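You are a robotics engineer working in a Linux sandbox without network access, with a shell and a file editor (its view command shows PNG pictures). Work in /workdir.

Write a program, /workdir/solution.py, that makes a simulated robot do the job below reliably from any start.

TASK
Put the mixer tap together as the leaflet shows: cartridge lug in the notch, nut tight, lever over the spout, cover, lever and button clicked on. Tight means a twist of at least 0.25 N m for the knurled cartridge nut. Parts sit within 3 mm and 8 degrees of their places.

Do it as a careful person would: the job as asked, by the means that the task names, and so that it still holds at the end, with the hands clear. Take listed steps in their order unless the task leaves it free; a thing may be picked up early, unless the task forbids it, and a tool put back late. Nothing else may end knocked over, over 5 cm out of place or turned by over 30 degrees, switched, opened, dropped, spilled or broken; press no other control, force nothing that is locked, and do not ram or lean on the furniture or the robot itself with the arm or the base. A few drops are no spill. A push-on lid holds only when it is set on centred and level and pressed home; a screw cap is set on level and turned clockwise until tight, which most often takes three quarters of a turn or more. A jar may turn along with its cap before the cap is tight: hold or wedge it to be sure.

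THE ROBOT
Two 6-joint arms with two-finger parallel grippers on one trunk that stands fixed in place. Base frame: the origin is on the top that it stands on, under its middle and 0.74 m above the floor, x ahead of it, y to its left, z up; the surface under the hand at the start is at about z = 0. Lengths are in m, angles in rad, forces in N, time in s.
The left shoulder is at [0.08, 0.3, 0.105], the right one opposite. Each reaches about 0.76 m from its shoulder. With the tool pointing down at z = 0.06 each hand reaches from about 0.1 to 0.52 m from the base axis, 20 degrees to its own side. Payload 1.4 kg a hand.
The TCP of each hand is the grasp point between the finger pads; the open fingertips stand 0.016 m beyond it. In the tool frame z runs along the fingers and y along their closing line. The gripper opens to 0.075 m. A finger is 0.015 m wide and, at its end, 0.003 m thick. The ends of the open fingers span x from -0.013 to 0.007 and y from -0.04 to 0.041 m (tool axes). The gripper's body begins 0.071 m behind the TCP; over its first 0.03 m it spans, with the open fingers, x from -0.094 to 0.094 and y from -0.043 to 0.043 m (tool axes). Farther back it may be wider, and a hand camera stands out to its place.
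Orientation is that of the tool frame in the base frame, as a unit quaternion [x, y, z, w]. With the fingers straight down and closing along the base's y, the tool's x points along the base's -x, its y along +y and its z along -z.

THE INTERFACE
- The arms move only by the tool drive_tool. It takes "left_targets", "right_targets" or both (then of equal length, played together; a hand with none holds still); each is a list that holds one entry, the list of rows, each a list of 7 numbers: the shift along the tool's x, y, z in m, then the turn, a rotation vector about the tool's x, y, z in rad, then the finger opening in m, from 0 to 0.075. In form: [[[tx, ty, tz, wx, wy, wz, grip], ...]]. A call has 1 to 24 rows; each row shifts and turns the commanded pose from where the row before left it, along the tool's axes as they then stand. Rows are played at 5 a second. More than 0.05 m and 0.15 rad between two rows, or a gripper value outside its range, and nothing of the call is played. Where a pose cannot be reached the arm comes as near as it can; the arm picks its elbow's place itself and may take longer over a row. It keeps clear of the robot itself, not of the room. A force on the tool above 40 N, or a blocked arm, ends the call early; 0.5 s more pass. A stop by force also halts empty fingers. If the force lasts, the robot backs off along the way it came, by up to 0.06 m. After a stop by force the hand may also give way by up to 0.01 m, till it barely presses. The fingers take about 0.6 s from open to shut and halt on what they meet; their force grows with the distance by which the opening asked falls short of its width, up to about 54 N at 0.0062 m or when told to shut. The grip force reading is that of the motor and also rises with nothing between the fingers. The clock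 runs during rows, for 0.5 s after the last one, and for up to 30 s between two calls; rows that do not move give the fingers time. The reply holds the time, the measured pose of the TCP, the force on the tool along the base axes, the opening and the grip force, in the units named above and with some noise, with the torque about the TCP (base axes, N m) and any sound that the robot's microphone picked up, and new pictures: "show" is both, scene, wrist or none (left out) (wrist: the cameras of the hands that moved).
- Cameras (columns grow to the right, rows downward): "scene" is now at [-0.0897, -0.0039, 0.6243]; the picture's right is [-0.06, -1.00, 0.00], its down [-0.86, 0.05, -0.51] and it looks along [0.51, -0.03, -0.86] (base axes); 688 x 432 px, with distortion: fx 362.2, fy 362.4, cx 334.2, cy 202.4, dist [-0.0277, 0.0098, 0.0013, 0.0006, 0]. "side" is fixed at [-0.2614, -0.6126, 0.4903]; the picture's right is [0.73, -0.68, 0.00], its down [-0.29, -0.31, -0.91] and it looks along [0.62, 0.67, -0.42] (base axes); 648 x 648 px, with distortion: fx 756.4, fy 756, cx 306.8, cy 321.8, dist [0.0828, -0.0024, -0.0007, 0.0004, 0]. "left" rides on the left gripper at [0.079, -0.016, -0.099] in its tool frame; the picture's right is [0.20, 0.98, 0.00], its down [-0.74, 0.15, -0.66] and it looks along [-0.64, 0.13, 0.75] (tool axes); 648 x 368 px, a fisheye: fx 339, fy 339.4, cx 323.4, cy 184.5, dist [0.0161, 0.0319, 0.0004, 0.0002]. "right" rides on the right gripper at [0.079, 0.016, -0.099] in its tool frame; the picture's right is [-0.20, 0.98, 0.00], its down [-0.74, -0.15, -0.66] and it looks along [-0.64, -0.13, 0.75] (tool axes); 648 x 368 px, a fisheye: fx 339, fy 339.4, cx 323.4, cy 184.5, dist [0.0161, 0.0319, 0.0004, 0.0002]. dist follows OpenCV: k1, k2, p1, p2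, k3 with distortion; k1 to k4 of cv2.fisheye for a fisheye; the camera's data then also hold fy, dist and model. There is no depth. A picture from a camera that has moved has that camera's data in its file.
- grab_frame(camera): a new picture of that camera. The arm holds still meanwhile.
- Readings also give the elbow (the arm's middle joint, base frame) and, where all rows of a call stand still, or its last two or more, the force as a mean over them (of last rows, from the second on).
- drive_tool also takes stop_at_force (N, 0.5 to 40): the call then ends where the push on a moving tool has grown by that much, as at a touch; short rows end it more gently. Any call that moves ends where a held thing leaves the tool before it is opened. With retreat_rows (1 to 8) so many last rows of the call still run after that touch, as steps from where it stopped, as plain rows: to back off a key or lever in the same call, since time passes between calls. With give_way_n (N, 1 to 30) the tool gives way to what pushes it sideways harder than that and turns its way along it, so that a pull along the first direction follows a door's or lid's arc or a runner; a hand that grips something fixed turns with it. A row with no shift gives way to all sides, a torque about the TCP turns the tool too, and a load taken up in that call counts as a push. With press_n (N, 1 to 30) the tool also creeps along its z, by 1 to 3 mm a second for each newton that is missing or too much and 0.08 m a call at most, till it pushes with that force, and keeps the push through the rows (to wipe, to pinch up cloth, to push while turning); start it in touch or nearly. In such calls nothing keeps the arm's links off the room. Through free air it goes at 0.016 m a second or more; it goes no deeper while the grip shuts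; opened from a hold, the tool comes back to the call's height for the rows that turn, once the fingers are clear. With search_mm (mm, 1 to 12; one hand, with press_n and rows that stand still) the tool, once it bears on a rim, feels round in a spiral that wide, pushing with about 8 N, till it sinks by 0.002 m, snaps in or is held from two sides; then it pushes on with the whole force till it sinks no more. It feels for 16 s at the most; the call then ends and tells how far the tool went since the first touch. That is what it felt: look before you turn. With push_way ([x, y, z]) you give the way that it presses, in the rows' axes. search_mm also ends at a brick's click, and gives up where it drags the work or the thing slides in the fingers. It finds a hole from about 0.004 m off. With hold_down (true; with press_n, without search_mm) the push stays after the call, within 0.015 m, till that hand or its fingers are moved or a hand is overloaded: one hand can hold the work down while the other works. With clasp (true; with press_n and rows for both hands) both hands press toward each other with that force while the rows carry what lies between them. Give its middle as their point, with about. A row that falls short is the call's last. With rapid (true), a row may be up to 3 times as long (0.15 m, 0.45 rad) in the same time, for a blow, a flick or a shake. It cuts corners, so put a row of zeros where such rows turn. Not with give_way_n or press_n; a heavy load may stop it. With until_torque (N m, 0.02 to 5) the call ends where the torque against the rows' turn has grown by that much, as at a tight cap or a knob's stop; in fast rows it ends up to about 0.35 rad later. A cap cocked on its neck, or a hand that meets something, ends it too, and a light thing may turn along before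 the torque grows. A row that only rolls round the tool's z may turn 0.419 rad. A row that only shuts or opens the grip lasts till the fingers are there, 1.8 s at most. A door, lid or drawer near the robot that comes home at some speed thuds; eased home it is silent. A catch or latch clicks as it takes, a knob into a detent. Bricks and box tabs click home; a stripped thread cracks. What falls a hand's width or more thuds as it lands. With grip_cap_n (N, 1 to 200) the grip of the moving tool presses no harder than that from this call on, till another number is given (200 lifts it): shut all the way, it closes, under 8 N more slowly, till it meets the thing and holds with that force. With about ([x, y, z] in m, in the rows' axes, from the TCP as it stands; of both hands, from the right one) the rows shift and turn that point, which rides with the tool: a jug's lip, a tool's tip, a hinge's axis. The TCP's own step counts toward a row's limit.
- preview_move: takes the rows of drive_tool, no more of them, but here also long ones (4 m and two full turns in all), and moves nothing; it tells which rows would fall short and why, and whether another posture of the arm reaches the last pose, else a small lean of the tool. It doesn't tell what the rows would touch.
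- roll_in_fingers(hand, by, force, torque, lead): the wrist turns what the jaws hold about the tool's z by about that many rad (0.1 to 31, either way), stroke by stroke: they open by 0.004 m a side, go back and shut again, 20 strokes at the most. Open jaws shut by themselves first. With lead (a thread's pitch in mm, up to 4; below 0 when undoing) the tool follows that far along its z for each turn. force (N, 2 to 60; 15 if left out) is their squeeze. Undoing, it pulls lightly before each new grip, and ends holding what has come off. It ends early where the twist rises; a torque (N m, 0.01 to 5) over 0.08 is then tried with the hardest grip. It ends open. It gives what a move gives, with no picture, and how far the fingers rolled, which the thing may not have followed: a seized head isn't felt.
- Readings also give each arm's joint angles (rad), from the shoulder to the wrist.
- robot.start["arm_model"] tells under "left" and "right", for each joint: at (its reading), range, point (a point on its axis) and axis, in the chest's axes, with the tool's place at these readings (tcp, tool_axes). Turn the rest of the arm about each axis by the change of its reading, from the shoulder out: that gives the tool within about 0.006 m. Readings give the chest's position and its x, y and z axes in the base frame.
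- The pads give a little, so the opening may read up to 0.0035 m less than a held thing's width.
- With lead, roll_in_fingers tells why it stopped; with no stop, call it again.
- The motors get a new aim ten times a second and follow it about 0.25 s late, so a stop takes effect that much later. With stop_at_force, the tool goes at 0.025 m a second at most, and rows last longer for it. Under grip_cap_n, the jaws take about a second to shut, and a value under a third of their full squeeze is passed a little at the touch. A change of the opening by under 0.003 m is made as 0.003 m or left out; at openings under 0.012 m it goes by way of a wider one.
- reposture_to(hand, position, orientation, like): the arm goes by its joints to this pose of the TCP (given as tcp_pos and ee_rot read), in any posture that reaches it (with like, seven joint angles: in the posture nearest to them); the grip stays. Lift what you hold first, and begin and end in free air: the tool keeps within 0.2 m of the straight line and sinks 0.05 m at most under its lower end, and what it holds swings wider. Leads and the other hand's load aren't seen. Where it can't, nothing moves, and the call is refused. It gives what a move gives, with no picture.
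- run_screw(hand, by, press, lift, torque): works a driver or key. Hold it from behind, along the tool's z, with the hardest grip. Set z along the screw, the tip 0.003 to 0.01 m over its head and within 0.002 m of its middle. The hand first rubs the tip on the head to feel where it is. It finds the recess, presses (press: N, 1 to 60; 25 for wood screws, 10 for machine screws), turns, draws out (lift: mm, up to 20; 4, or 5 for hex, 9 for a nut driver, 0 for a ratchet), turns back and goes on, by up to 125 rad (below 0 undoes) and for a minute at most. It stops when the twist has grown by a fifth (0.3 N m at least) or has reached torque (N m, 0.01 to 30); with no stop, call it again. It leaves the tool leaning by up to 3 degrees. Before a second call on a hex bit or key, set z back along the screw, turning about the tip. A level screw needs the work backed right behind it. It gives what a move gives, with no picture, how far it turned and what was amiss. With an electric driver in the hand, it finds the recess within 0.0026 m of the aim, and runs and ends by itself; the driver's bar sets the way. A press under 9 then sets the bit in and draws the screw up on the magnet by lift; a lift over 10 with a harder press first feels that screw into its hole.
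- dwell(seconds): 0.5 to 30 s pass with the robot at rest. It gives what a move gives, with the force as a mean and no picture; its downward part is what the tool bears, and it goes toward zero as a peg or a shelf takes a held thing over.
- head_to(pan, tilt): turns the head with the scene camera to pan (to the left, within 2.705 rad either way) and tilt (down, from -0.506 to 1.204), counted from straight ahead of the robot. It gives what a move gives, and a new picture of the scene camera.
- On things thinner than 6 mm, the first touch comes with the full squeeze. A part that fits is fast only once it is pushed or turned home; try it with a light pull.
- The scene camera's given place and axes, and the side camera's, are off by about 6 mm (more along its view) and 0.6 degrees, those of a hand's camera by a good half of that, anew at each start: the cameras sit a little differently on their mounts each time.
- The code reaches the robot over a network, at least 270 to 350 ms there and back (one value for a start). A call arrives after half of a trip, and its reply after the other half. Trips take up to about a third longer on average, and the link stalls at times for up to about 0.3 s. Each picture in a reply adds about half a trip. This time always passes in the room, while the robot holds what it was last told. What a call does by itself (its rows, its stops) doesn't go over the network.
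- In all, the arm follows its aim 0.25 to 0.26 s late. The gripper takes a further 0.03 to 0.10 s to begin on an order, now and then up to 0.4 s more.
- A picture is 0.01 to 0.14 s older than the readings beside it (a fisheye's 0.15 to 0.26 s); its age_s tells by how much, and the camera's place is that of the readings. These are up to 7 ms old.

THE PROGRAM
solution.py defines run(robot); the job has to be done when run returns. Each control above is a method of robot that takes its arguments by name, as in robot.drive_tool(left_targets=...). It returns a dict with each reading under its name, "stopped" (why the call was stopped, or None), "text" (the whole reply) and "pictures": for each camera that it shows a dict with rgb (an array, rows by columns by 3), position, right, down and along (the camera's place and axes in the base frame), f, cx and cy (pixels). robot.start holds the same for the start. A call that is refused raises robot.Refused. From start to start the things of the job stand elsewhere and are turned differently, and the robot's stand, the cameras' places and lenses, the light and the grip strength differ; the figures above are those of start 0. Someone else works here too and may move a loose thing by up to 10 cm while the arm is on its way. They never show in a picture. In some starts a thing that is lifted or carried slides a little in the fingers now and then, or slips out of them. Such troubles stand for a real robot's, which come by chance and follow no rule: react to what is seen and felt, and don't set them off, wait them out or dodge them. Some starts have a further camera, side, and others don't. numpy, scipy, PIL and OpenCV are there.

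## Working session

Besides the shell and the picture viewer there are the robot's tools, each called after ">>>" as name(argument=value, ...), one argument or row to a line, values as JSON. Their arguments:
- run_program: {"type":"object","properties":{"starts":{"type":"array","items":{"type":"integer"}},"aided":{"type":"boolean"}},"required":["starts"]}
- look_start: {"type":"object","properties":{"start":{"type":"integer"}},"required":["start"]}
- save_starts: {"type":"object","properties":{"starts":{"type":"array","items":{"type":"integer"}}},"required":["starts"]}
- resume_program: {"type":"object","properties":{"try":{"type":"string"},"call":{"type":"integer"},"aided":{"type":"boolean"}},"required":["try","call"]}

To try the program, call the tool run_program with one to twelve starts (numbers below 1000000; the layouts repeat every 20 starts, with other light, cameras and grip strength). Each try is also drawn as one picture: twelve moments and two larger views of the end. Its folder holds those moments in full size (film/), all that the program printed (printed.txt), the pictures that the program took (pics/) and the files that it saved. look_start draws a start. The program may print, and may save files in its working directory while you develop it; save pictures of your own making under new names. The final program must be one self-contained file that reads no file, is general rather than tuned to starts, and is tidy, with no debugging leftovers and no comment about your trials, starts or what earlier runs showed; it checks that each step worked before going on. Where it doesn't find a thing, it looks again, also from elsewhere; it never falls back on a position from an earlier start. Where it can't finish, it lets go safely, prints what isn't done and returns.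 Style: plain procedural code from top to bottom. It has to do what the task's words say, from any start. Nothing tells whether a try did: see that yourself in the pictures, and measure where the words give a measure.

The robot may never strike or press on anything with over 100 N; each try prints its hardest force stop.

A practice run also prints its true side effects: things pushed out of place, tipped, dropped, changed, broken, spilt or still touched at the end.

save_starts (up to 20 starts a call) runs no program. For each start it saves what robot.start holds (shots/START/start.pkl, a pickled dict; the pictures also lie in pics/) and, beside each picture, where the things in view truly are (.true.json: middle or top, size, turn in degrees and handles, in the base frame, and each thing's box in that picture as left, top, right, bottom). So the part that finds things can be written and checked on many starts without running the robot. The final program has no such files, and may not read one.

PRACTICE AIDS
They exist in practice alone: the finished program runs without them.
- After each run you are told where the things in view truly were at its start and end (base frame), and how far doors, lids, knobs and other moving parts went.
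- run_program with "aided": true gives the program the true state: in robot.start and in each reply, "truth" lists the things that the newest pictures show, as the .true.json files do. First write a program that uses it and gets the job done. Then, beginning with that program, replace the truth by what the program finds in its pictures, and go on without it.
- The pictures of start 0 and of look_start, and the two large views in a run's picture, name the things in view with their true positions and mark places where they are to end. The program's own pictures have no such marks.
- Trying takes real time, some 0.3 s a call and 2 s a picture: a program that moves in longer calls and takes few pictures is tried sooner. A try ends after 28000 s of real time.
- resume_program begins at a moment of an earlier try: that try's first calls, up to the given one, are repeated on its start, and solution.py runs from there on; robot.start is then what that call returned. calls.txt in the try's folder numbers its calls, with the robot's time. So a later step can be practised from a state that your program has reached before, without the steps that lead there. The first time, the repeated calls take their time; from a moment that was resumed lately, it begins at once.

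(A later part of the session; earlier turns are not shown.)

View /workdir/pics/m.png

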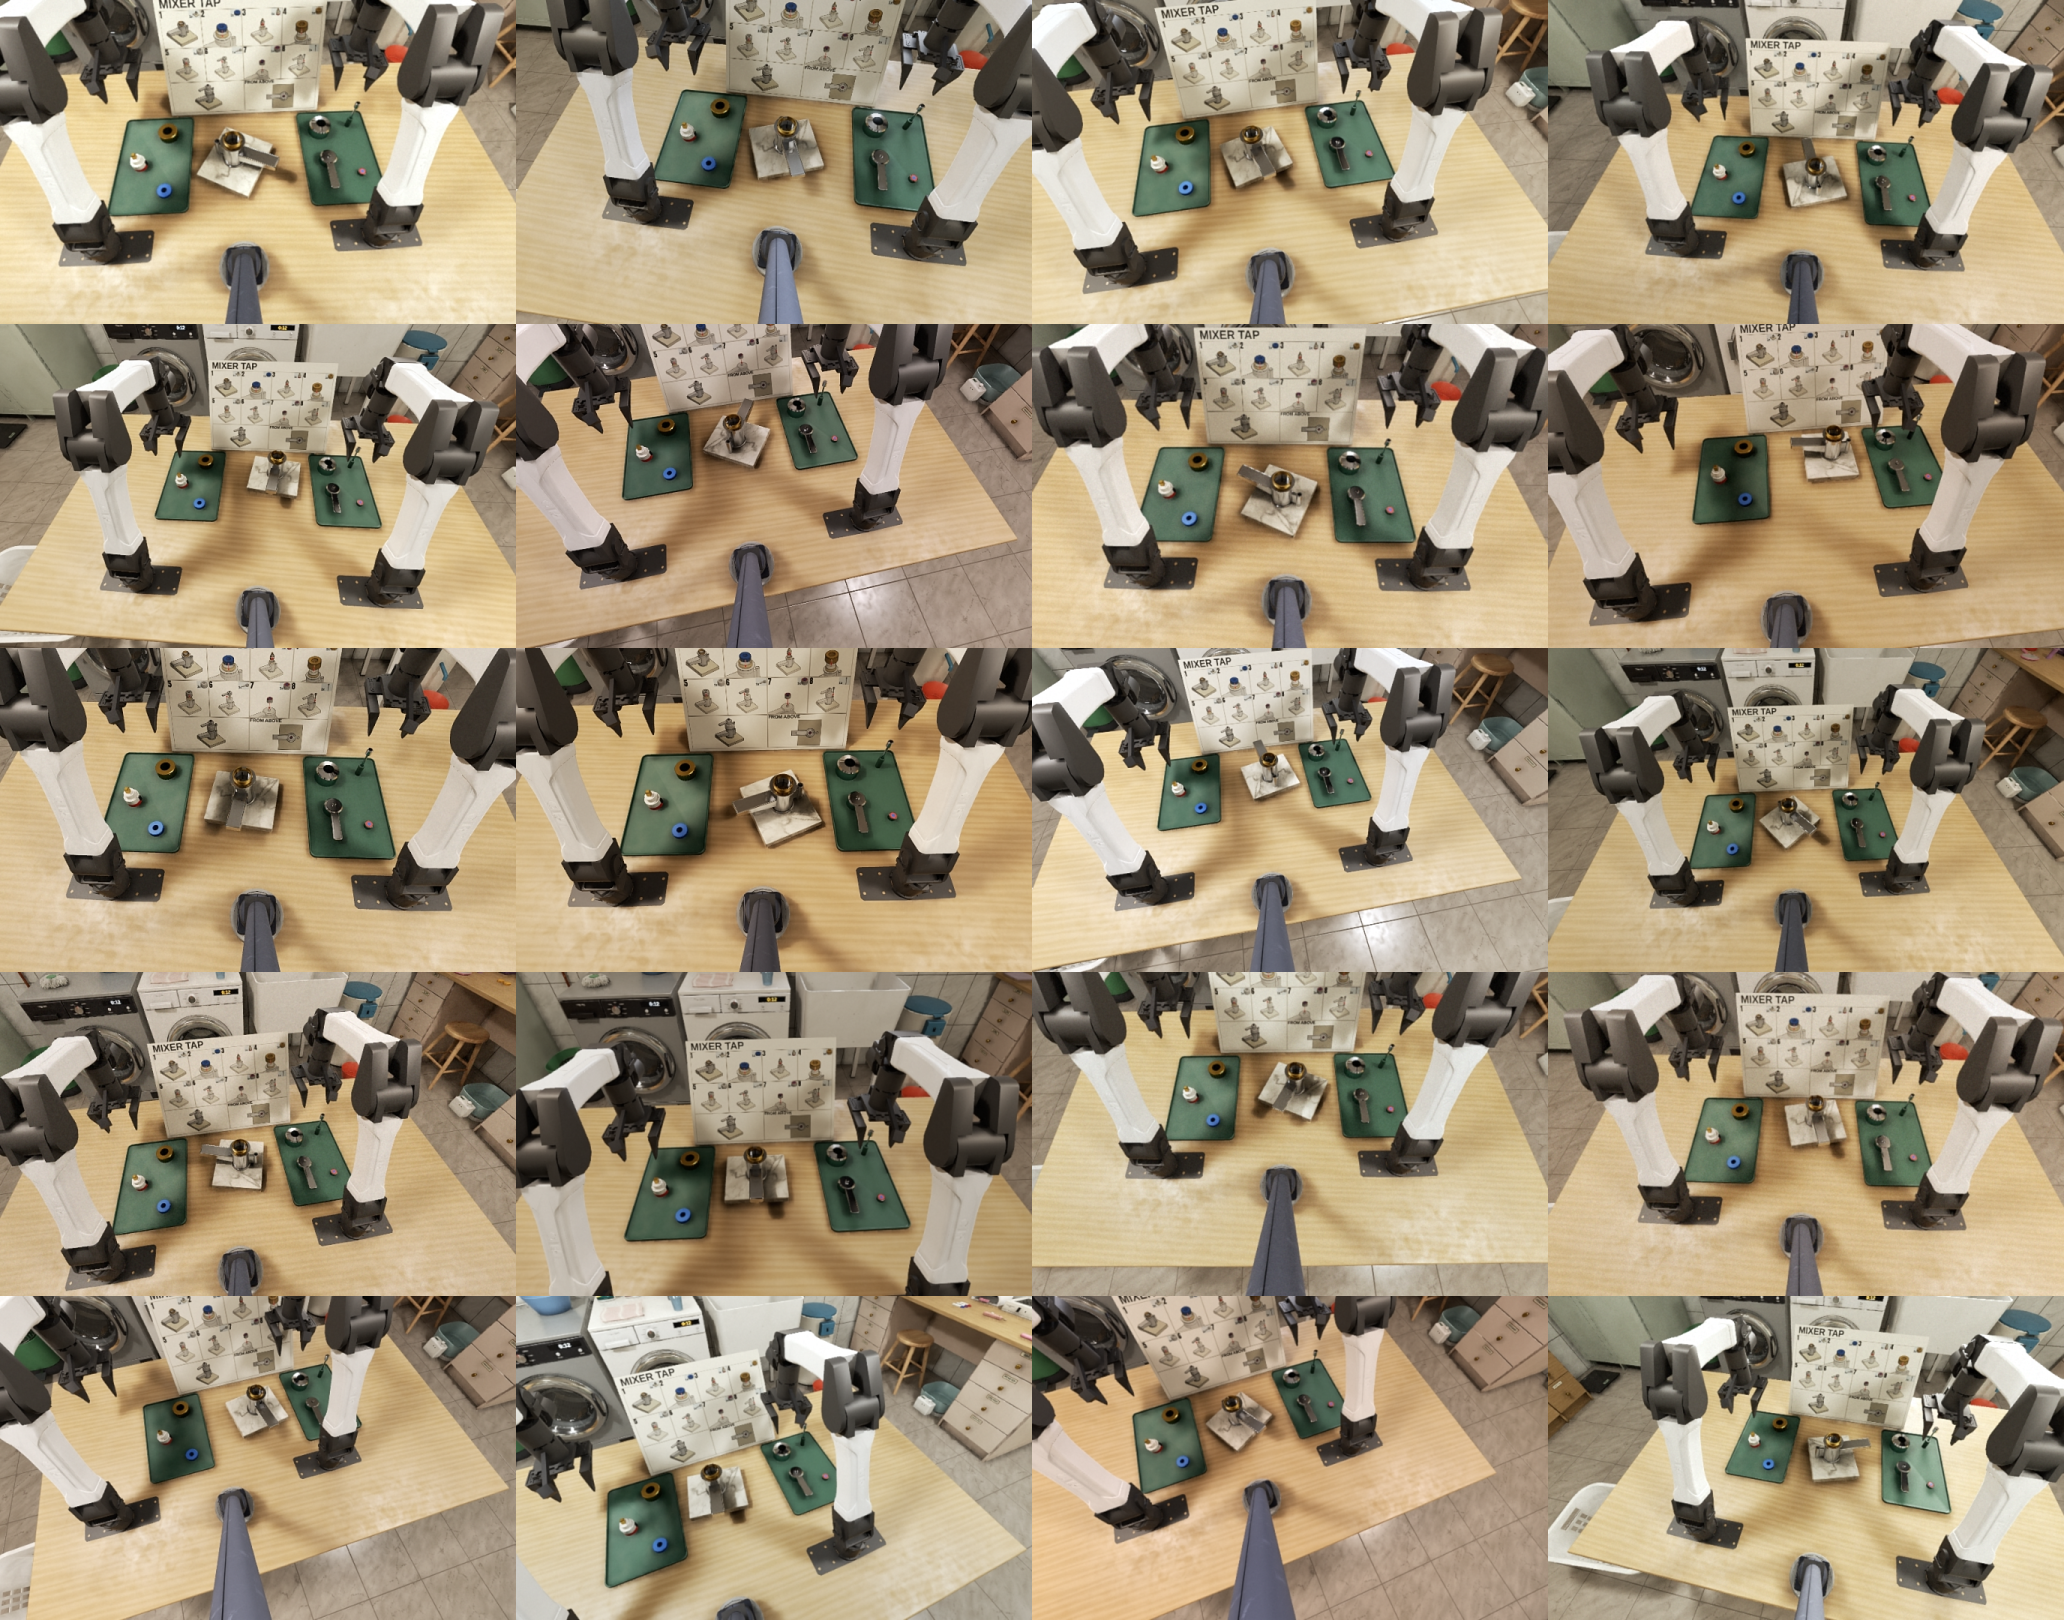

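```bash
mkdir -p /workdir/dev; cd /workdir; cat > dev/lib0.py <<'EOF'
import numpy as np, cv2, time, pickle
from scipy.spatial.transform import Rotation as Rot
np.set_printoptions(precision=4, suppress=True, linewidth=200)
DOWN = np.diag([-1.0, 1.0, -1.0])
S = {}
def Rz(a): return Rot.from_rotvec([0,0,a]).as_matrix()
def Ry(a): return Rot.from_rotvec([0,a,0]).as_matrix()
def Rx(a): return Rot.from_rotvec([a,0,0]).as_matrix()
def pose(r, h):
    return np.array(r[h+'_tcp_pos']), Rot.from_quat(r[h+'_ee_rot']).as_matrix()
def init(robot):
    S['robot']=robot; S['last']=robot.start
    for h in ('left','right'):
        S[h]=list(pose(robot.start,h))+[robot.start[h+'_gripper_width']]
def rows_to(h, p, R, g, step=0.04, turn=0.13):
    p0,R0,g0=S[h]
    w=Rot.from_matrix(R0.T@R).as_rotvec()
    n=max(1,int(np.ceil(max(np.linalg.norm(p-p0)/step,np.linalg.norm(w)/turn))))
    rows=[]
    for i in range(n):
        Ri=R0@Rot.from_rotvec(w*i/n).as_matrix()
        rows.append([*(Ri.T@(p-p0)/n),*(w/n),g])
    S[h]=[p,R,g]
    return [[float(x) for x in r] for r in rows]
def go(h,p,R=None,g=None,show=None,still=0,step=0.04,**kw):
    p=np.array(p,float); R=S[h][1] if R is None else R; g=S[h][2] if g is None else g
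    rows=rows_to(h,p,R,g,step)+[[0,0,0,0,0,0,g]]*still
    while rows:
        a={h+'_targets':[rows[:24]]}; rows=rows[24:]
        if show and not rows: a['show']=show
        r=S['robot'].drive_tool(**a,**kw)
    pm,Rm=pose(r,h)
    print(h,'t',r['time_s'],'cmd',p,'err',(pm-p)*1000,np.degrees(Rot.from_matrix(Rm@R.T).as_rotvec()),'F',r[h+'_wrist_force'],r[h+'_ft_torque'],'w',r[h+'_gripper_width'],r[h+'_grasp_force'],r['stopped'],'q',r[h+'_joint angles'])
    S['last']=r
    return r
EOF
cat > dev/e1.py <<'EOF'
def run(robot):
    init(robot)
    print([m for m in dir(robot) if not m.startswith('_')])
    import os; print(os.getcwd(), os.listdir('.'))
    r=robot.head_to(pan=0.0,tilt=0.75); print(r['text'])
    go('left',[0.32,0.28,0.25],DOWN)
    R=Ry(-0.45)@DOWN
    for y,z in ((0.10,0.27),(0.10,0.19),(0.0,0.27),(0.0,0.19)):
        r=go('left',[0.39 if z>0.2 else 0.37,y,z],R,0.075,still=2)
        r=robot.grab_frame(camera='left')
    print(r['text'], r.keys())
    go('left',[0.3,0.25,0.25],DOWN)
    go('right',[0.32,-0.28,0.25],DOWN)
    for y,z in ((-0.14,0.27),(-0.14,0.19),(-0.05,0.27),(-0.05,0.19)):
        r=go('right',[0.39 if z>0.2 else 0.37,y,z],R,0.075,still=2)
        r=robot.grab_frame(camera='right')
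    go('right',[0.3,-0.25,0.25],DOWN)
EOF
cat dev/lib0.py dev/e1.py > solution.py
```

```text
(no output)
```

>>> run_program(
  starts=[0],
  aided=true,
)

```text
start 0: the program ran to its end; ended at 29 s after 21 calls; force stops 0; side effects: none; picture: runs/003_start0/film.png
truly, at the start (base frame, m): tap body middle [0.25, -0.007, 0.056], turned -28.0 degrees; seal plate middle [0.185, 0.185, 0.011], turned -90.0 degrees; tap cartridge middle [0.26, 0.253, 0.034], turned -180.0 degrees; waste rod middle [0.36, -0.305, 0.053], turned -90.0 degrees; knurled cartridge nut middle [0.35, 0.19, 0.017], turned -90.0 degrees; dome cover middle [0.345, -0.22, 0.024], turned -90.0 degrees; tap lever middle [0.217, -0.225, 0.021], turned -90.0 degrees; lever button middle [0.21, -0.305, 0.011], turned -90.0 degrees; green lever tray middle [0.27, -0.26, 0.02], turned -90.0 degrees; green cartridge tray middle [0.27, 0.22, 0.006], turned -90.0 degrees; mixer tap leaflet middle [0.517, -0.02, 0.133], turned -90.0 degrees
truly, at the end (base frame, m): tap body middle [0.25, -0.007, 0.056], turned -28.0 degrees; seal plate middle [0.185, 0.185, 0.011], turned -90.0 degrees; tap cartridge middle [0.26, 0.253, 0.034], turned -180.0 degrees; waste rod middle [0.36, -0.305, 0.053], turned -90.0 degrees; knurled cartridge nut middle [0.35, 0.19, 0.017], turned -90.0 degrees; dome cover middle [0.345, -0.22, 0.024], turned -90.0 degrees; tap lever middle [0.217, -0.225, 0.021], turned -90.0 degrees; lever button middle [0.21, -0.305, 0.011], turned -90.0 degrees; green lever tray middle [0.27, -0.26, 0.02], turned -90.0 degrees; green cartridge tray middle [0.27, 0.22, 0.006], turned -90.0 degrees; mixer tap leaflet middle [0.517, -0.02, 0.133], turned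 -90.0 degrees
2992, 0.3419]
chest position: [-0.0001, 0.0001, 0.1049]
chest axes: [[1.0, 0.0, 0.0], [0.0, 1.0, 0.0], [0.0, 0.0, 1.0]]
head pan, tilt: [-0.002, 0.75]
left t 2.8 cmd [0.32 0.28 0.25] err [ 50.   10.  -91.8] [-0.9167  0.3438 -0.1146] F [-0.6, 0.0, -1.6] [0.02, -0.04, -0.05] w 0.075 0.1 None q [0.023, 0.337, 0.0, 1.299, 1.511, 1.555, 0.021]
left t 5.1 cmd [0.39 0.1  0.27] err [ 39.   11.  -83.9] [-0.2423  1.6576 -0.9958] F [-2.4, 1.1, -3.0] [0.03, 0.02, -0.04] w 0.075 0.0 None q [0.503, 0.393, 0.0, 1.114, 1.255, 1.761, 0.452]
left t 7.5 cmd [0.37 0.1  0.19] err [ 47.9   9.  -89.9] [ 0.1023  1.994  -0.4471] F [3.6, -1.7, 0.5] [0.01, 0.09, -0.05] w 0.075 0.0 None q [0.524, 0.325, 0.0, 1.552, 0.901, 1.772, 0.478]
left t 9.7 cmd [0.39 0.   0.27] err [ 60.7   0.9 -70.7] [-4.3334 -3.7897 -1.1094] F [-1.5, 2.0, -1.1] [-0.02, -0.04, -0.04] w 0.075 0.0 None q [0.688, 0.782, 0.0, 0.445, 1.454, 1.827, 0.625]
left t 12.2 cmd [0.37 0.   0.19] err [ 47.8  11.5 -94. ] [ 0.0767  1.7697 -0.3352] F [4.0, -2.8, 1.1] [0.0, 0.06, -0.05] w 0.075 0.0 None q [0.717, 0.572, 0.0, 1.204, 1.04, 1.841, 0.667]
taken dict_keys(['stopped', 'text', 'taken', 'truth', 'pictures'])
left t 15.0 cmd [0.3  0.25 0.25] err [ 51.4  11.4 -98.5] [0.802  0.3437 2.5206] F [0.8, 0.3, -1.5] [-0.04, -0.02, 0.07] w 0.075 0.0 None q [0.115, 0.264, 0.0, 1.421, 1.464, 1.583, 0.159]
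right t 16.3 cmd [ 0.32 -0.28  0.25] err [ 55.9 -11.8 -96.1] [ 0.9167  1.0313 -0.2292] F [-0.5, -0.7, -2.5] [0.01, -0.04, 0.07] w 0.075 0.1 None q [0.016, 0.37, 0.0, 1.274, 1.515, 1.555, 0.017]
right t 18.4 cmd [ 0.39 -0.14  0.27] err [ 46.  -11.1 -97.5] [0.1817 3.1857 0.7467] F [-0.7, -0.2, -2.0] [0.0, 0.07, 0.04] w 0.075 0.0 None q [0.398, 0.351, 0.0, 1.223, 1.197, 1.714, 0.36]
right t 20.9 cmd [ 0.37 -0.14  0.19] err [ 52.8 -10.6 -94.2] [0.3958 2.354  0.3257] F [3.7, 1.0, 1.4] [-0.01, 0.07, 0.04] w 0.075 0.1 None q [0.414, 0.269, 0.0, 1.642, 0.852, 1.724, 0.382]
right t 23.5 cmd [ 0.39 -0.05  0.27] err [ 54.1 -10.  -82.4] [ 1.8739 -0.2319  0.5465] F [-3.5, -3.3, -2.0] [0.07, -0.03, 0.02] w 0.075 0.0 None q [0.59, 0.559, 0.0, 0.864, 1.318, 1.789, 0.543]
right t 25.9 cmd [ 0.37 -0.05  0.19] err [ 53.1  -9.3 -96.3] [-0.0512  2.4663  0.2235] F [2.9, 2.2, 2.3] [0.0, 0.06, 0.05] w 0.075 0.0 None q [0.62, 0.464, 0.0, 1.377, 0.963, 1.801, 0.574]
right t 28.6 cmd [ 0.3  -0.25  0.25] err [ 57.8  -9.3 -99.6] [-0.802   0.2291 -2.2915] F [-0.4, -0.6, -1.0] [0.03, -0.04, -0.04] w 0.075 0.1 None q [0.119, 0.29, 0.0, 1.393, 1.466, 1.583, 0.159]
```

```bash
cd /workdir; ls runs/003_start0 runs/003_start0/pics; head -c 1500 runs/003_start0/printed.txt; cat runs/003_start0/calls.txt | cut -c1-200
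```

```text
runs/003_start0:
calls.txt
film
film.png
pics
printed.txt
solution.py

runs/003_start0/pics:
000_left.json
000_left.png
000_right.json
000_right.png
000_scene.json
000_scene.png
000_side.json
000_side.png
001_scene.json
001_scene.png
004_left.json
004_left.png
007_left.json
007_left.png
009_left.json
009_left.png
011_left.json
011_left.png
017_right.json
017_right.png
019_right.json
019_right.png
022_right.json
022_right.png
024_right.json
024_right.png
['Refused', 'start']
/workdir/runs/003_start0 ['.link', 'solution.py', 'printed.txt', 'pics']
time_s: 1.4
left_tcp_pos: [0.3984, 0.2928, 0.113]
left_ee_rot: [-0.004, 1.0, -0.008, -0.004]
left_wrist_force: [-0.5, -0.3, -0.2]
left_ft_torque: [-0.03, -0.01, -0.01]
left_gripper_width: 0.075
left_grasp_force: 0.1
left_joint angles: [0.01, 0.44, 0.0, 1.337, 1.374, 1.555, 0.019]
left_elbow: [0.1921, 0.2989, 0.3439]
right_tcp_pos: [0.3994, -0.2934, 0.1213]
right_ee_rot: [0.003, 1.0, 0.008, -0.007]
right_wrist_force: [-0.6, 0.0, -0.2]
right_ft_torque: [-0.02, 0.0, 0.01]
right_gripper_width: 0.075
right_grasp_force: 0.0
right_joint angles: [0.01, 0.452, 0.0, 1.285, 1.419, 1.555, 0.017]
right_elbow: [0.1951, -0.2992, 0.3419]
chest position: [-0.0001, 0.0001, 0.1049]
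chest axes: [[1.0, 0.0, 0.0], [0.0, 1.0, 0.0], [0.0, 0.0, 1.0]]
head pan, tilt: [-0.002, 0.75]
left t 2.8 cmd [0.32 0.28 0.25] err [ 50.   10.  -91.8] [-0.9167  0.3438 -0.1146] F [-0.6, 0.0, -1.6] [0.02, -0.04, -0.05] w 0.075 0.1 None q [0.023, 0.337, 0.0, 1.299, 1.511, 1.555, 0.021]
left t 5.1 cmd [0.39 0.1  0.27] err [ 39.   11.  -83.9] [-0.2423  1.6576 -0.9958] F [-2.4, 1.1, -3.0] [0.03, 0.02, -0.04] w 0.075 0.0 None q [0.503, 0.393, 0.0, 1.114, 1.255, 1.761, 0.452]
left t 7.5 cmd [0.37 0.1  0.19] err [ 47.9   9.  -89.9] [ 0.1023  1.994  -0.4471] F [3.6, -1.7, 0.5] [0.01, 0.09, -0.05] w 0.075 0.0 None q [0.524, 0.325, 0.0, 1.552, 0.901, 1.772, 0.478]
left t 9.7 cmd [0.39 0.   0.27] err [ 60.7   0.9 -70.7] [-4.3334 -3.78971 1.4 s head_to
2 2.8 s drive_tool
3 5.1 s drive_tool
4 5.5 s grab_frame
5 7.5 s drive_tool
6 7.9 s grab_frame
7 9.7 s drive_tool
8 10.1 s grab_frame
9 12.2 s drive_tool
10 12.6 s grab_frame
11 15.0 s drive_tool
12 16.3 s drive_tool
13 18.4 s drive_tool
14 18.9 s grab_frame
15 20.9 s drive_tool
16 21.3 s grab_frame
17 23.5 s drive_tool
18 23.9 s grab_frame
19 25.9 s drive_tool
20 26.2 s grab_frame
21 28.6 s drive_tool
```

View /workdir/runs/003_start0/film.png

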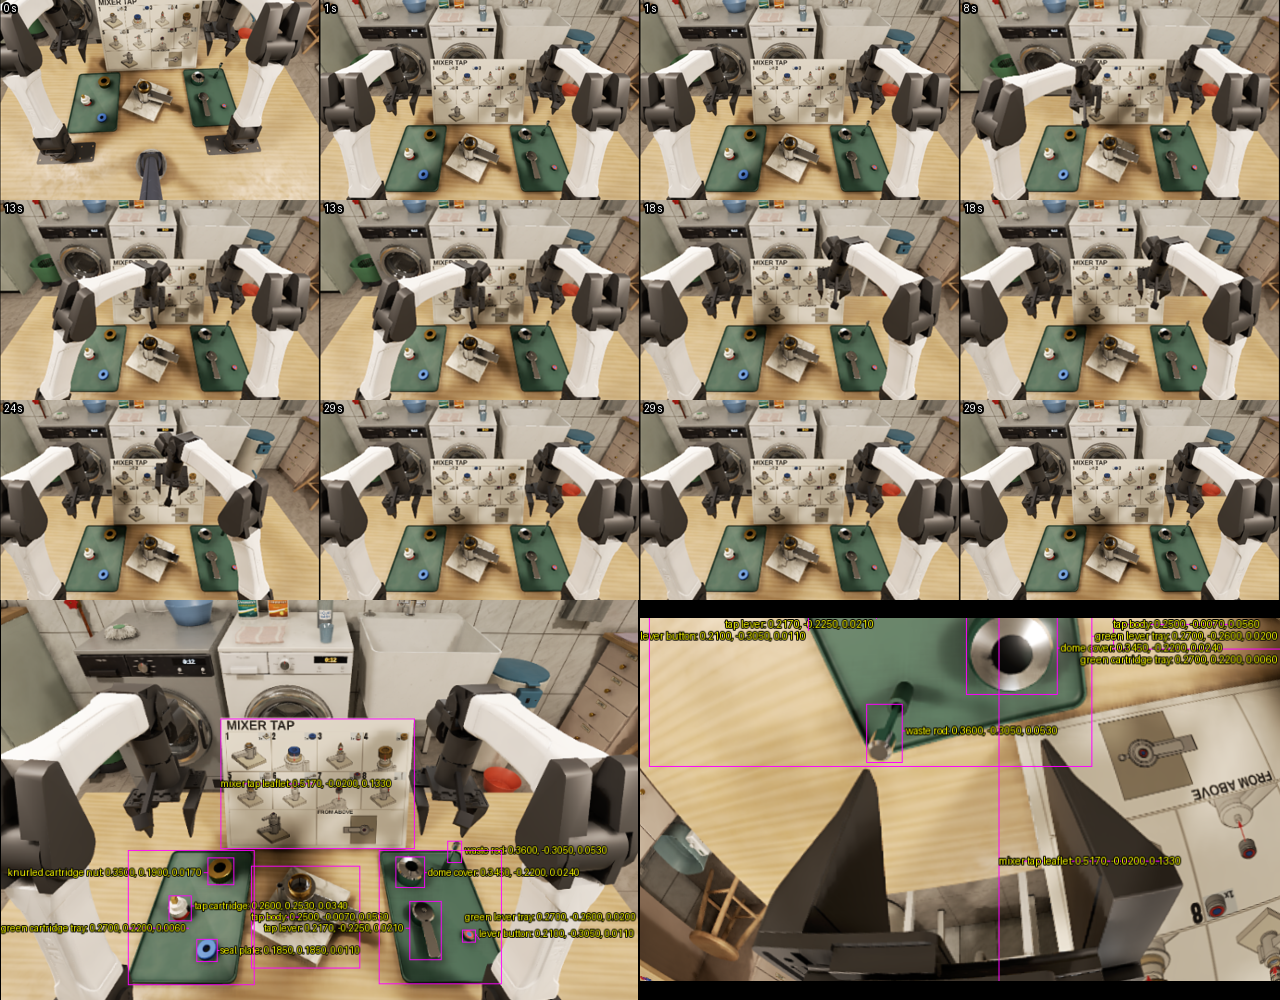

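```bash
cd /workdir; python3 -c "
import cv2,numpy as np,glob
fs=['004_left','009_left','017_right','022_right','007_left','011_left']
ims=[cv2.imread(f'runs/003_start0/pics/{f}.png')[::-1,::-1] for f in fs]
ims=[cv2.resize(i,None,fx=1.5,fy=1.5,interpolation=cv2.INTER_CUBIC) for i in ims]
cv2.imwrite('pics/m.png',np.vstack([np.hstack(ims[i*2:i*2+2]) for i in range(3)]))
"
```

```text
(no output)
```

View /workdir/pics/m.png

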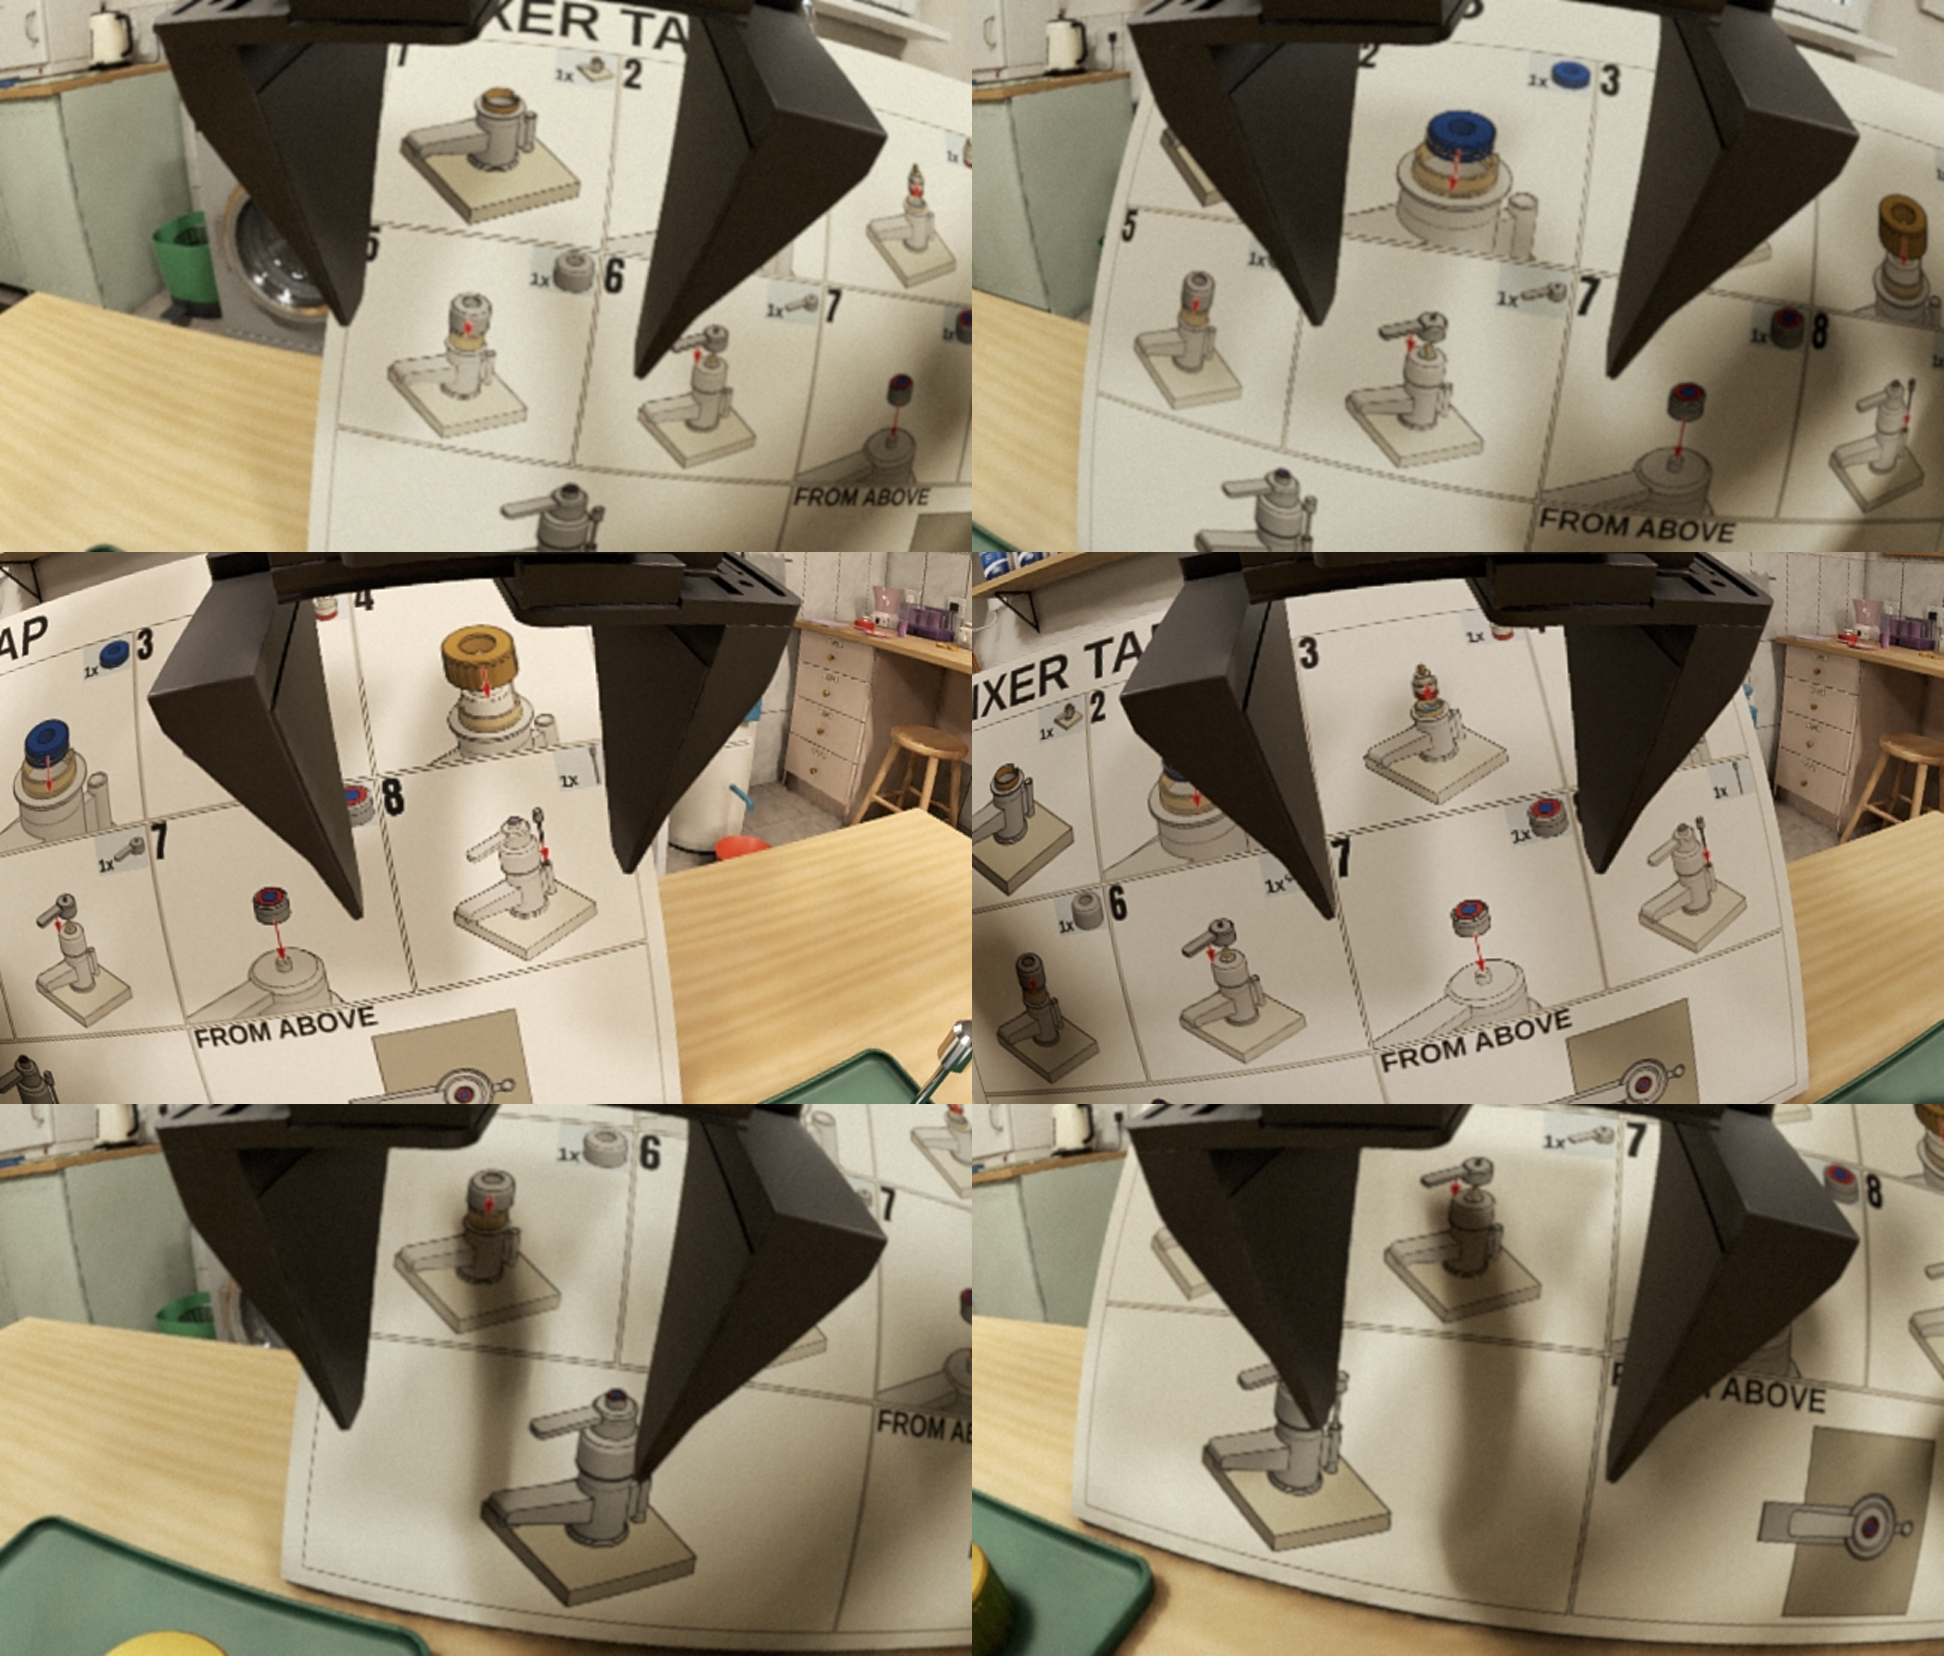

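```bash
cd /workdir
cat > dev/kin.py <<'EOF'
import numpy as np, pickle
from scipy.spatial.transform import Rotation as Rot
from scipy.optimize import least_squares
np.set_printoptions(precision=4, suppress=True, linewidth=200)
d=pickle.load(open('/workdir/shots/0/start.pkl','rb'))
M=d['arm_model']; C=np.array(d['chest position'])
def fk(h,q,pts=False):
    m=M[h]; R=np.eye(3); t=np.zeros(3); P=[]
    for i in range(7):
        a=np.array(m['axis'][i]); p=np.array(m['point'][i])
        P.append(R@p+t+C)
        if not a.any(): continue
        Ri=Rot.from_rotvec(a/np.linalg.norm(a)*(q[i]-m['at'][i])).as_matrix()
        t=R@(p-Ri@p)+t; R=R@Ri
    if pts: return np.array(P)
    return R@np.array(m['tcp'])+t+C, R@np.array(m['tool_axes']).T
def ik(h,p,R,q0=None,bounded=True):
    m=M[h]; idx=[0,1,3,4,5,6]; rg=np.array(m['range'])[idx]
    q0=np.array(m['at'] if q0 is None else q0)
    def f(x):
        q=np.zeros(7); q[idx]=x
        pp,RR=fk(h,q)
        return np.r_[pp-p,0.2*Rot.from_matrix(RR@R.T).as_rotvec()]
    r=least_squares(f,q0[idx],bounds=(rg[:,0],rg[:,1]) if bounded else (-np.inf,np.inf))
    q=np.zeros(7); q[idx]=r.x
    return q,np.linalg.norm(r.fun)
if __name__=='__main__':
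    DOWN=np.diag([-1.,1,-1])
    for pitch in (0,10,20,30,45,60):
        R=Rot.from_rotvec([0,-np.radians(pitch),0]).as_matrix()@DOWN
        out=[]
        for r in (0.15,0.2,0.25,0.3,0.35,0.38,0.41,0.44,0.47,0.5,0.53,0.56,0.6):
            zs=[z for z in np.arange(0,0.4,0.01) if ik('left',np.array([0.06+r,0.3,z]),R)[1]<1e-3]
            out.append(f"{r}:{min(zs):.2f}-{max(zs):.2f}" if zs else f"{r}:-")
        print(pitch,' '.join(out))
    print(fk('left',[0,0,0,np.pi/2,np.pi/2,np.pi/2,0],True),fk('left',[0,0,0,np.pi/2,np.pi/2,np.pi/2,0]))
EOF
time python3 dev/kin.py
```

```text
0 0.15:0.00-0.17 0.2:0.00-0.18 0.25:0.00-0.18 0.3:0.00-0.17 0.35:0.00-0.14 0.38:0.00-0.13 0.41:0.00-0.10 0.44:0.00-0.06 0.47:0.00-0.01 0.5:- 0.53:- 0.56:- 0.6:-
10 0.15:0.00-0.19 0.2:0.00-0.21 0.25:0.00-0.21 0.3:0.00-0.21 0.35:0.00-0.20 0.38:0.00-0.18 0.41:0.00-0.16 0.44:0.00-0.14 0.47:0.00-0.10 0.5:0.00-0.05 0.53:- 0.56:- 0.6:-
20 0.15:0.00-0.23 0.2:0.00-0.25 0.25:0.00-0.26 0.3:0.00-0.26 0.35:0.00-0.25 0.38:0.00-0.24 0.41:0.00-0.22 0.44:0.00-0.20 0.47:0.00-0.17 0.5:0.00-0.13 0.53:0.00-0.08 0.56:0.00-0.00 0.6:-
30 0.15:0.00-0.26 0.2:0.00-0.29 0.25:0.00-0.30 0.3:0.00-0.30 0.35:0.00-0.30 0.38:0.00-0.29 0.41:0.00-0.27 0.44:0.00-0.26 0.47:0.00-0.23 0.5:0.00-0.20 0.53:0.00-0.16 0.56:0.00-0.11 0.6:0.00-0.01
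45 0.15:0.00-0.33 0.2:0.00-0.36 0.25:0.00-0.37 0.3:0.00-0.38 0.35:0.00-0.37 0.38:0.00-0.36 0.41:0.00-0.35 0.44:0.00-0.33 0.47:0.00-0.31 0.5:0.00-0.29 0.53:0.00-0.26 0.56:0.00-0.23 0.6:0.00-0.17
60 0.15:0.10-0.39 0.2:0.04-0.39 0.25:0.02-0.39 0.3:0.00-0.39 0.35:0.00-0.39 0.38:0.00-0.39 0.41:0.00-0.39 0.44:0.00-0.39 0.47:0.00-0.39 0.5:0.00-0.37 0.53:0.00-0.35 0.56:0.00-0.32 0.6:0.00-0.28
[[0.0599 0.3001 0.064 ]
 [0.0799 0.3001 0.1049]
 [0.0799 0.3001 0.1049]
 [0.0798 0.3    0.3689]
 [0.3248 0.3001 0.429 ]
 [0.3644 0.3001 0.3549]
 [0.3248 0.3001 0.3197]] (array([0.2809, 0.3001, 0.1886]), array([[-1.    , -0.0001,  0.    ],
       [-0.    ,  1.    , -0.0001],
       [ 0.    , -0.0001, -1.    ]]))
real	0m36.191s
user	0m36.263s
sys	0m0.080s
```

```bash
cd /workdir; cat > dev/lib1.py <<'EOF'
import numpy as np, cv2, time, pickle
from scipy.spatial.transform import Rotation as Rot
np.set_printoptions(precision=4, suppress=True, linewidth=200)
DOWN = np.diag([-1.0, 1.0, -1.0])
S = {}
LOG=[]
def Rz(a): return Rot.from_rotvec([0,0,a]).as_matrix()
def Ry(a): return Rot.from_rotvec([0,a,0]).as_matrix()
def Rx(a): return Rot.from_rotvec([a,0,0]).as_matrix()
def wrap(a): return (a+np.pi)%(2*np.pi)-np.pi
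BASE={'left':np.array([0.06,0.3,0.105]),'right':np.array([0.06,-0.3,0.105])}
L0,L1,L2,A2,L3,L4,X4=0.02,0.264,np.hypot(0.245,0.06),np.arctan2(0.06,0.245),0.0741,0.1663,0.0439
QLO=np.array([-2.5,-1.536,0.035,-1.536,-1.536,-2.059]); QHI=np.array([2.5,2.059,3.054,1.536,1.536,2.059])
def fk(h,q):
    R=Rz(q[0]); p=BASE[h]+R@[L0,0,0]
    R=R@Ry(q[1]); p=p+R@[0,0,L1]
    R=R@Ry(q[2]-np.pi/2); p=p+R@[0.245,0,0.06]
    R=R@Ry(q[3]-np.pi/2); p=p+R@[0,0,-L3]
    R=R@Rx(q[4])@Rz(q[5])@DOWN
    return p+R@[X4,0,L4],R
def ik(h,p,R):
    z=R[:,2]; W=p-R@[X4,0,L4]-BASE[h]
    q0=np.arctan2(W[1],W[0]); zl=Rz(-q0)@z
    q4=np.arcsin(np.clip(zl[1],-1,1)); pit=np.arctan2(-zl[0],-zl[2])
    M=(Rz(q0)@Ry(pit)@Rx(q4)).T@R@DOWN
    q5=np.arctan2(M[1,0],M[0,0])
    u=np.hypot(W[0],W[1])-L0+L3*np.sin(pit); v=W[2]+L3*np.cos(pit)
    d=np.hypot(u,v)
    if d>L1+L2: return np.full(6,np.nan)
    q1=np.arctan2(u,v)-np.arccos(np.clip((L1**2+d*d-L2**2)/(2*L1*d),-1,1))
    q2=np.pi-np.arccos(np.clip((L1**2+L2**2-d*d)/(2*L1*L2),-1,1))+A2
    return np.array([q0,q1,q2,pit+np.pi-q1-q2,q4,q5])
def margin(q):
    return -1 if np.isnan(q[0]) else min((q-QLO).min(),(QHI-q).min())
def qread(r,h):
    a=r[h+'_joint angles']; s=-1 if h=='left' else 1
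    return np.array([s*a[0],a[1],a[3],a[4],-s*(a[5]-np.pi/2),-s*a[6]])
def pose(r, h):
    return np.array(r[h+'_tcp_pos']), Rot.from_quat(r[h+'_ee_rot']).as_matrix()
EOF
cat > dev/t.py <<'EOF'
exec(open('/workdir/dev/lib1.py').read())
import kin
for s in range(4):
    d=pickle.load(open(f'/workdir/shots/{s}/start.pkl','rb'))
    for h in ('left','right'):
        p,R=pose(d,h); q=qread(d,h); print(h,p,fk(h,q)[0]-p,ik(h,p,R)-q)
for h in ('left','right'):
    a=[0.3,0.2,0,1.4,1.0,1.2,0.9]
    p,R=kin.fk(h,a); q=qread({h+'_joint angles':a},h); print(p,fk(h,q)[0]-p,Rot.from_matrix(fk(h,q)[1]@R.T).as_rotvec(),ik(h,p,R)-q)
EOF
cd dev; python3 t.py
```

```text
left [0.3983 0.2932 0.113 ] [ 0.      0.0003 -0.0005] [-0.0009 -0.0017  0.0002 -0.     -0.0003 -0.0012]
right [ 0.3993 -0.2937  0.1214] [0.0002 0.0001 0.    ] [ 0.0006  0.0008 -0.0008  0.0015 -0.0016  0.0005]
left [0.3977 0.2925 0.1064] [ 0.     -0.0001 -0.0002] [ 0.0007 -0.0008  0.0003 -0.0001 -0.0003  0.0012]
right [ 0.3976 -0.2943  0.1209] [ 0.     -0.     -0.0005] [ 0.     -0.0025  0.0011 -0.0011  0.0002  0.0011]
left [0.398  0.2937 0.1189] [ 0.0003 -0.0001 -0.    ] [ 0.0002  0.0002 -0.0001  0.0014 -0.0003 -0.0013]
right [ 0.3985 -0.2937  0.1278] [ 0.0001 -0.0001  0.0006] [ 0.0004  0.0009  0.0014 -0.0009  0.0005  0.0018]
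left [0.3982 0.2931 0.1127] [ 0.0001 -0.0001 -0.0001] [ 0.0005 -0.0001 -0.0001  0.0007 -0.0003  0.0014]
right [ 0.3988 -0.2931  0.1211] [ 0.0004 -0.0004  0.0001] [0.0009 0.0005 0.0001 0.0017 0.0005 0.0002]
[0.4216 0.0915 0.2168] [ 0.0003 -0.0001  0.    ] [ 0.0001 -0.      0.    ] [ 0.     -0.0013  0.0018 -0.0004 -0.0001 -0.    ]
[ 0.4217 -0.0913  0.2169] [ 0.0002 -0.0002 -0.    ] [0.     0.     0.0001] [ 0.0006 -0.0007  0.0007 -0.0003 -0.0004 -0.0007]
```

```bash
cd /workdir; cat >> dev/lib1.py <<'EOF'
def init(robot):
    S['robot']=robot; S['last']=robot.start
    for h in ('left','right'):
        S[h]=list(pose(robot.start,h))+[robot.start[h+'_gripper_width']]
def play(h,poses,g=None,show=None,still=0,quiet=False,**kw):
    p0,R0,g0=S[h]; g=g0 if g is None else g; rows=[]
    for p,R in poses:
        rows.append([float(x) for x in (*(R0.T@(p-p0)),*Rot.from_matrix(R0.T@R).as_rotvec(),g)]); p0,R0=p,R
    rows+=[[0,0,0,0,0,0,g]]*still
    S[h]=[p0,R0,g]
    while rows:
        a={h+'_targets':[rows[:24]]}; rows=rows[24:]
        if show and not rows: a['show']=show
        r=S['robot'].drive_tool(**a,**kw)
    pm,Rm=pose(r,h)
    if not quiet: print(h,'t',r['time_s'],'cmd',p0,'err',(pm-p0)*1000,'dq',np.degrees(qread(r,h)-ik(h,p0,R0)).round(2),'F',r[h+'_wrist_force'],'w',r[h+'_gripper_width'],r[h+'_grasp_force'],r['stopped'])
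    extra=[l for l in r['text'].split('\n') if not l.startswith(('left_','right_','chest','head','time_s'))]
    if extra: print('   !',extra)
    S['last']=r
    LOG.append(dict(h=h,cmd=(p0,R0,g),r={k:v for k,v in r.items() if k!='pictures'}))
    return r
def line(h,p,R,step=0.04,turn=0.13):
    p0,R0,_=S[h]; w=Rot.from_matrix(R0.T@R).as_rotvec()
    n=max(1,int(np.ceil(max(np.linalg.norm(p-p0)/step,np.linalg.norm(w)/turn))))
    return [(p0+(p-p0)*i/n,R0@Rot.from_rotvec(w*i/n).as_matrix()) for i in range(1,n+1)]
def jline(h,q0,q1):
    for n in range(1,80):
        P=[fk(h,q0+(q1-q0)*i/n) for i in range(n+1)]
        if all(np.linalg.norm(a[0]-b[0])<0.045 and Rot.from_matrix(a[1].T@b[1]).magnitude()<0.14 for a,b in zip(P,P[1:])): return P[1:]
def go(h,p,R=None,g=None,step=0.04,**kw):
    p=np.array(p,float); R=S[h][1] if R is None else R
    P=line(h,p,R,step); m=min(margin(ik(h,*x)) for x in P)
    assert m>0,('unreachable',p,m)
    return play(h,P,g,**kw)
def goq(h,q,g=None,**kw):
    return play(h,jline(h,ik(h,*S[h][:2]),q),g,**kw)
CAM={'left':(np.array([0.079,-0.016,-0.099]),np.array([[0.20,0.98,0],[-0.74,0.15,-0.66],[-0.64,0.13,0.75]]).T),'right':(np.array([0.079,0.016,-0.099]),np.array([[-0.20,0.98,0],[-0.74,-0.15,-0.66],[-0.64,-0.13,0.75]]).T)}
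HAND=np.array([[x,y,z] for y in (-0.043,0,0.043) for x,z in ((-0.013,0.016),(0.007,0.016),(-0.02,-0.03),(0.02,-0.03),(-0.045,-0.07),(0.045,-0.07),(-0.045,-0.1),(0.05,-0.1))]+[[0.095,y,z] for y in (-0.035,0.035) for z in (-0.085,-0.12)]+[[0,0,-0.16],[-0.09,0,-0.16],[-0.09,0,-0.25]])
def clearance(p,R,T):
    X=p+HAND@R.T; c=X[:,2]-0.012
    for n,t in T.items():
        if 'tray' in n: continue
        ctr=np.array(t['centre']); top=t['foot_top_z'][1]
        if 'leaflet' in n:
            d=np.maximum((ctr[0]-0.1+X[:,2]*0.6-X[:,0])*0.85,np.abs(X[:,1]-ctr[1])-0.21)
        else:
            rad=max(t['size'][:2])/2
            d=np.maximum(np.hypot(*(X[:,:2]-ctr[:2]).T)-rad,X[:,2]-top)
        c=np.minimum(c,d)
    return c.min()
def truth(r): return {t['name']:t for t in r['truth']}
PICS=[]
def snap(h,tag):
    r=S['robot'].grab_frame(camera=h); p=r['pictures'][h]
    PICS.append(dict(tag=tag,h=h,pic=p,r={k:v for k,v in S['last'].items() if k!='pictures'},truth=r.get('truth')))
    return p
def save():
    pickle.dump(dict(log=LOG,pics=PICS,start=S['robot'].start),open('data.pkl','wb'))
def views(h,P,T,n,rng,dist=(0.10,0.17),tries=6000):
    out=[]
    c,A=CAM[h]
    for _ in range(tries):
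        az=rng.uniform(-np.pi,np.pi); el=rng.uniform(0.15,1.55); d=rng.uniform(*dist)
        v=-np.array([np.cos(el)*np.cos(az),np.cos(el)*np.sin(az),np.sin(el)])
        u=A@[rng.uniform(-0.12,0.12),rng.uniform(-0.3,0.1),1]; u/=np.linalg.norm(u)
        R=Rot.from_rotvec(v*rng.uniform(-np.pi,np.pi)).as_matrix()@Rot.align_vectors([v],[u])[0].as_matrix()
        if R[2,2]>-0.4: continue
        p=P-v*d-R@c; q=ik(h,p,R)
        if margin(q)>0.08 and clearance(p,R,T)>0.02: out.append((v,q))
    if not out: return []
    sel=[max(out,key=lambda o:-o[0][2])]
    while len(sel)<n: sel.append(max(out,key=lambda o:min(np.linalg.norm(o[0]-s[0]) for s in sel)))
    return [s[1] for s in sel]
def safe(h,q0,q1,T):
    return min(clearance(*fk(h,q0+(q1-q0)*t),T) for t in np.linspace(0,1,20))
def transit(h,q,T,**kw):
    q0=ik(h,*S[h][:2]); rng=np.random.default_rng(0)
    if safe(h,q0,q,T)>0.018: return goq(h,q,**kw)
    best=None
    for i in range(150):
        m=(q0+q)/2+rng.normal(0,0.3,6)+[0,-0.2,-0.2,0,0,0]
        if margin(m)>0.05 and (best is None or np.linalg.norm(m-q)+np.linalg.norm(m-q0)<best[0]) and min(safe(h,q0,m,T),safe(h,m,q,T))>0.018: best=(np.linalg.norm(m-q)+np.linalg.norm(m-q0),m)
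    if best is None: print('no way'); return None
    return play(h,jline(h,q0,best[1])+jline(h,best[1],q),**kw)
EOF
cat > dev/e2.py <<'EOF'
def run(robot):
    init(robot); T=truth(robot.start); rng=np.random.default_rng(1)
    b=T['tap body']; a=np.radians(b['yaw']-90); ax=np.array(b['centre'])-0.03*np.array([np.cos(a),np.sin(a),0]); ax[2]=0.095
    for h,names in (('left',['knurled cartridge nut','tap cartridge','seal plate','tap body']),('right',['dome cover','tap lever','lever button','waste rod','tap body'])):
        home=ik(h,*S[h][:2]); home[2]-=0.3
        goq(h,home)
        for n in names:
            P=ax if n=='tap body' else np.array(T[n]['centre'])
            for q in views(h,P,T,8 if n=='tap body' else 5,rng):
                if transit(h,q,T,still=2): snap(h,n)
        transit(h,home,T)
    save()
EOF
cat dev/lib1.py dev/e2.py > solution.py
```

```text
(no output)
```

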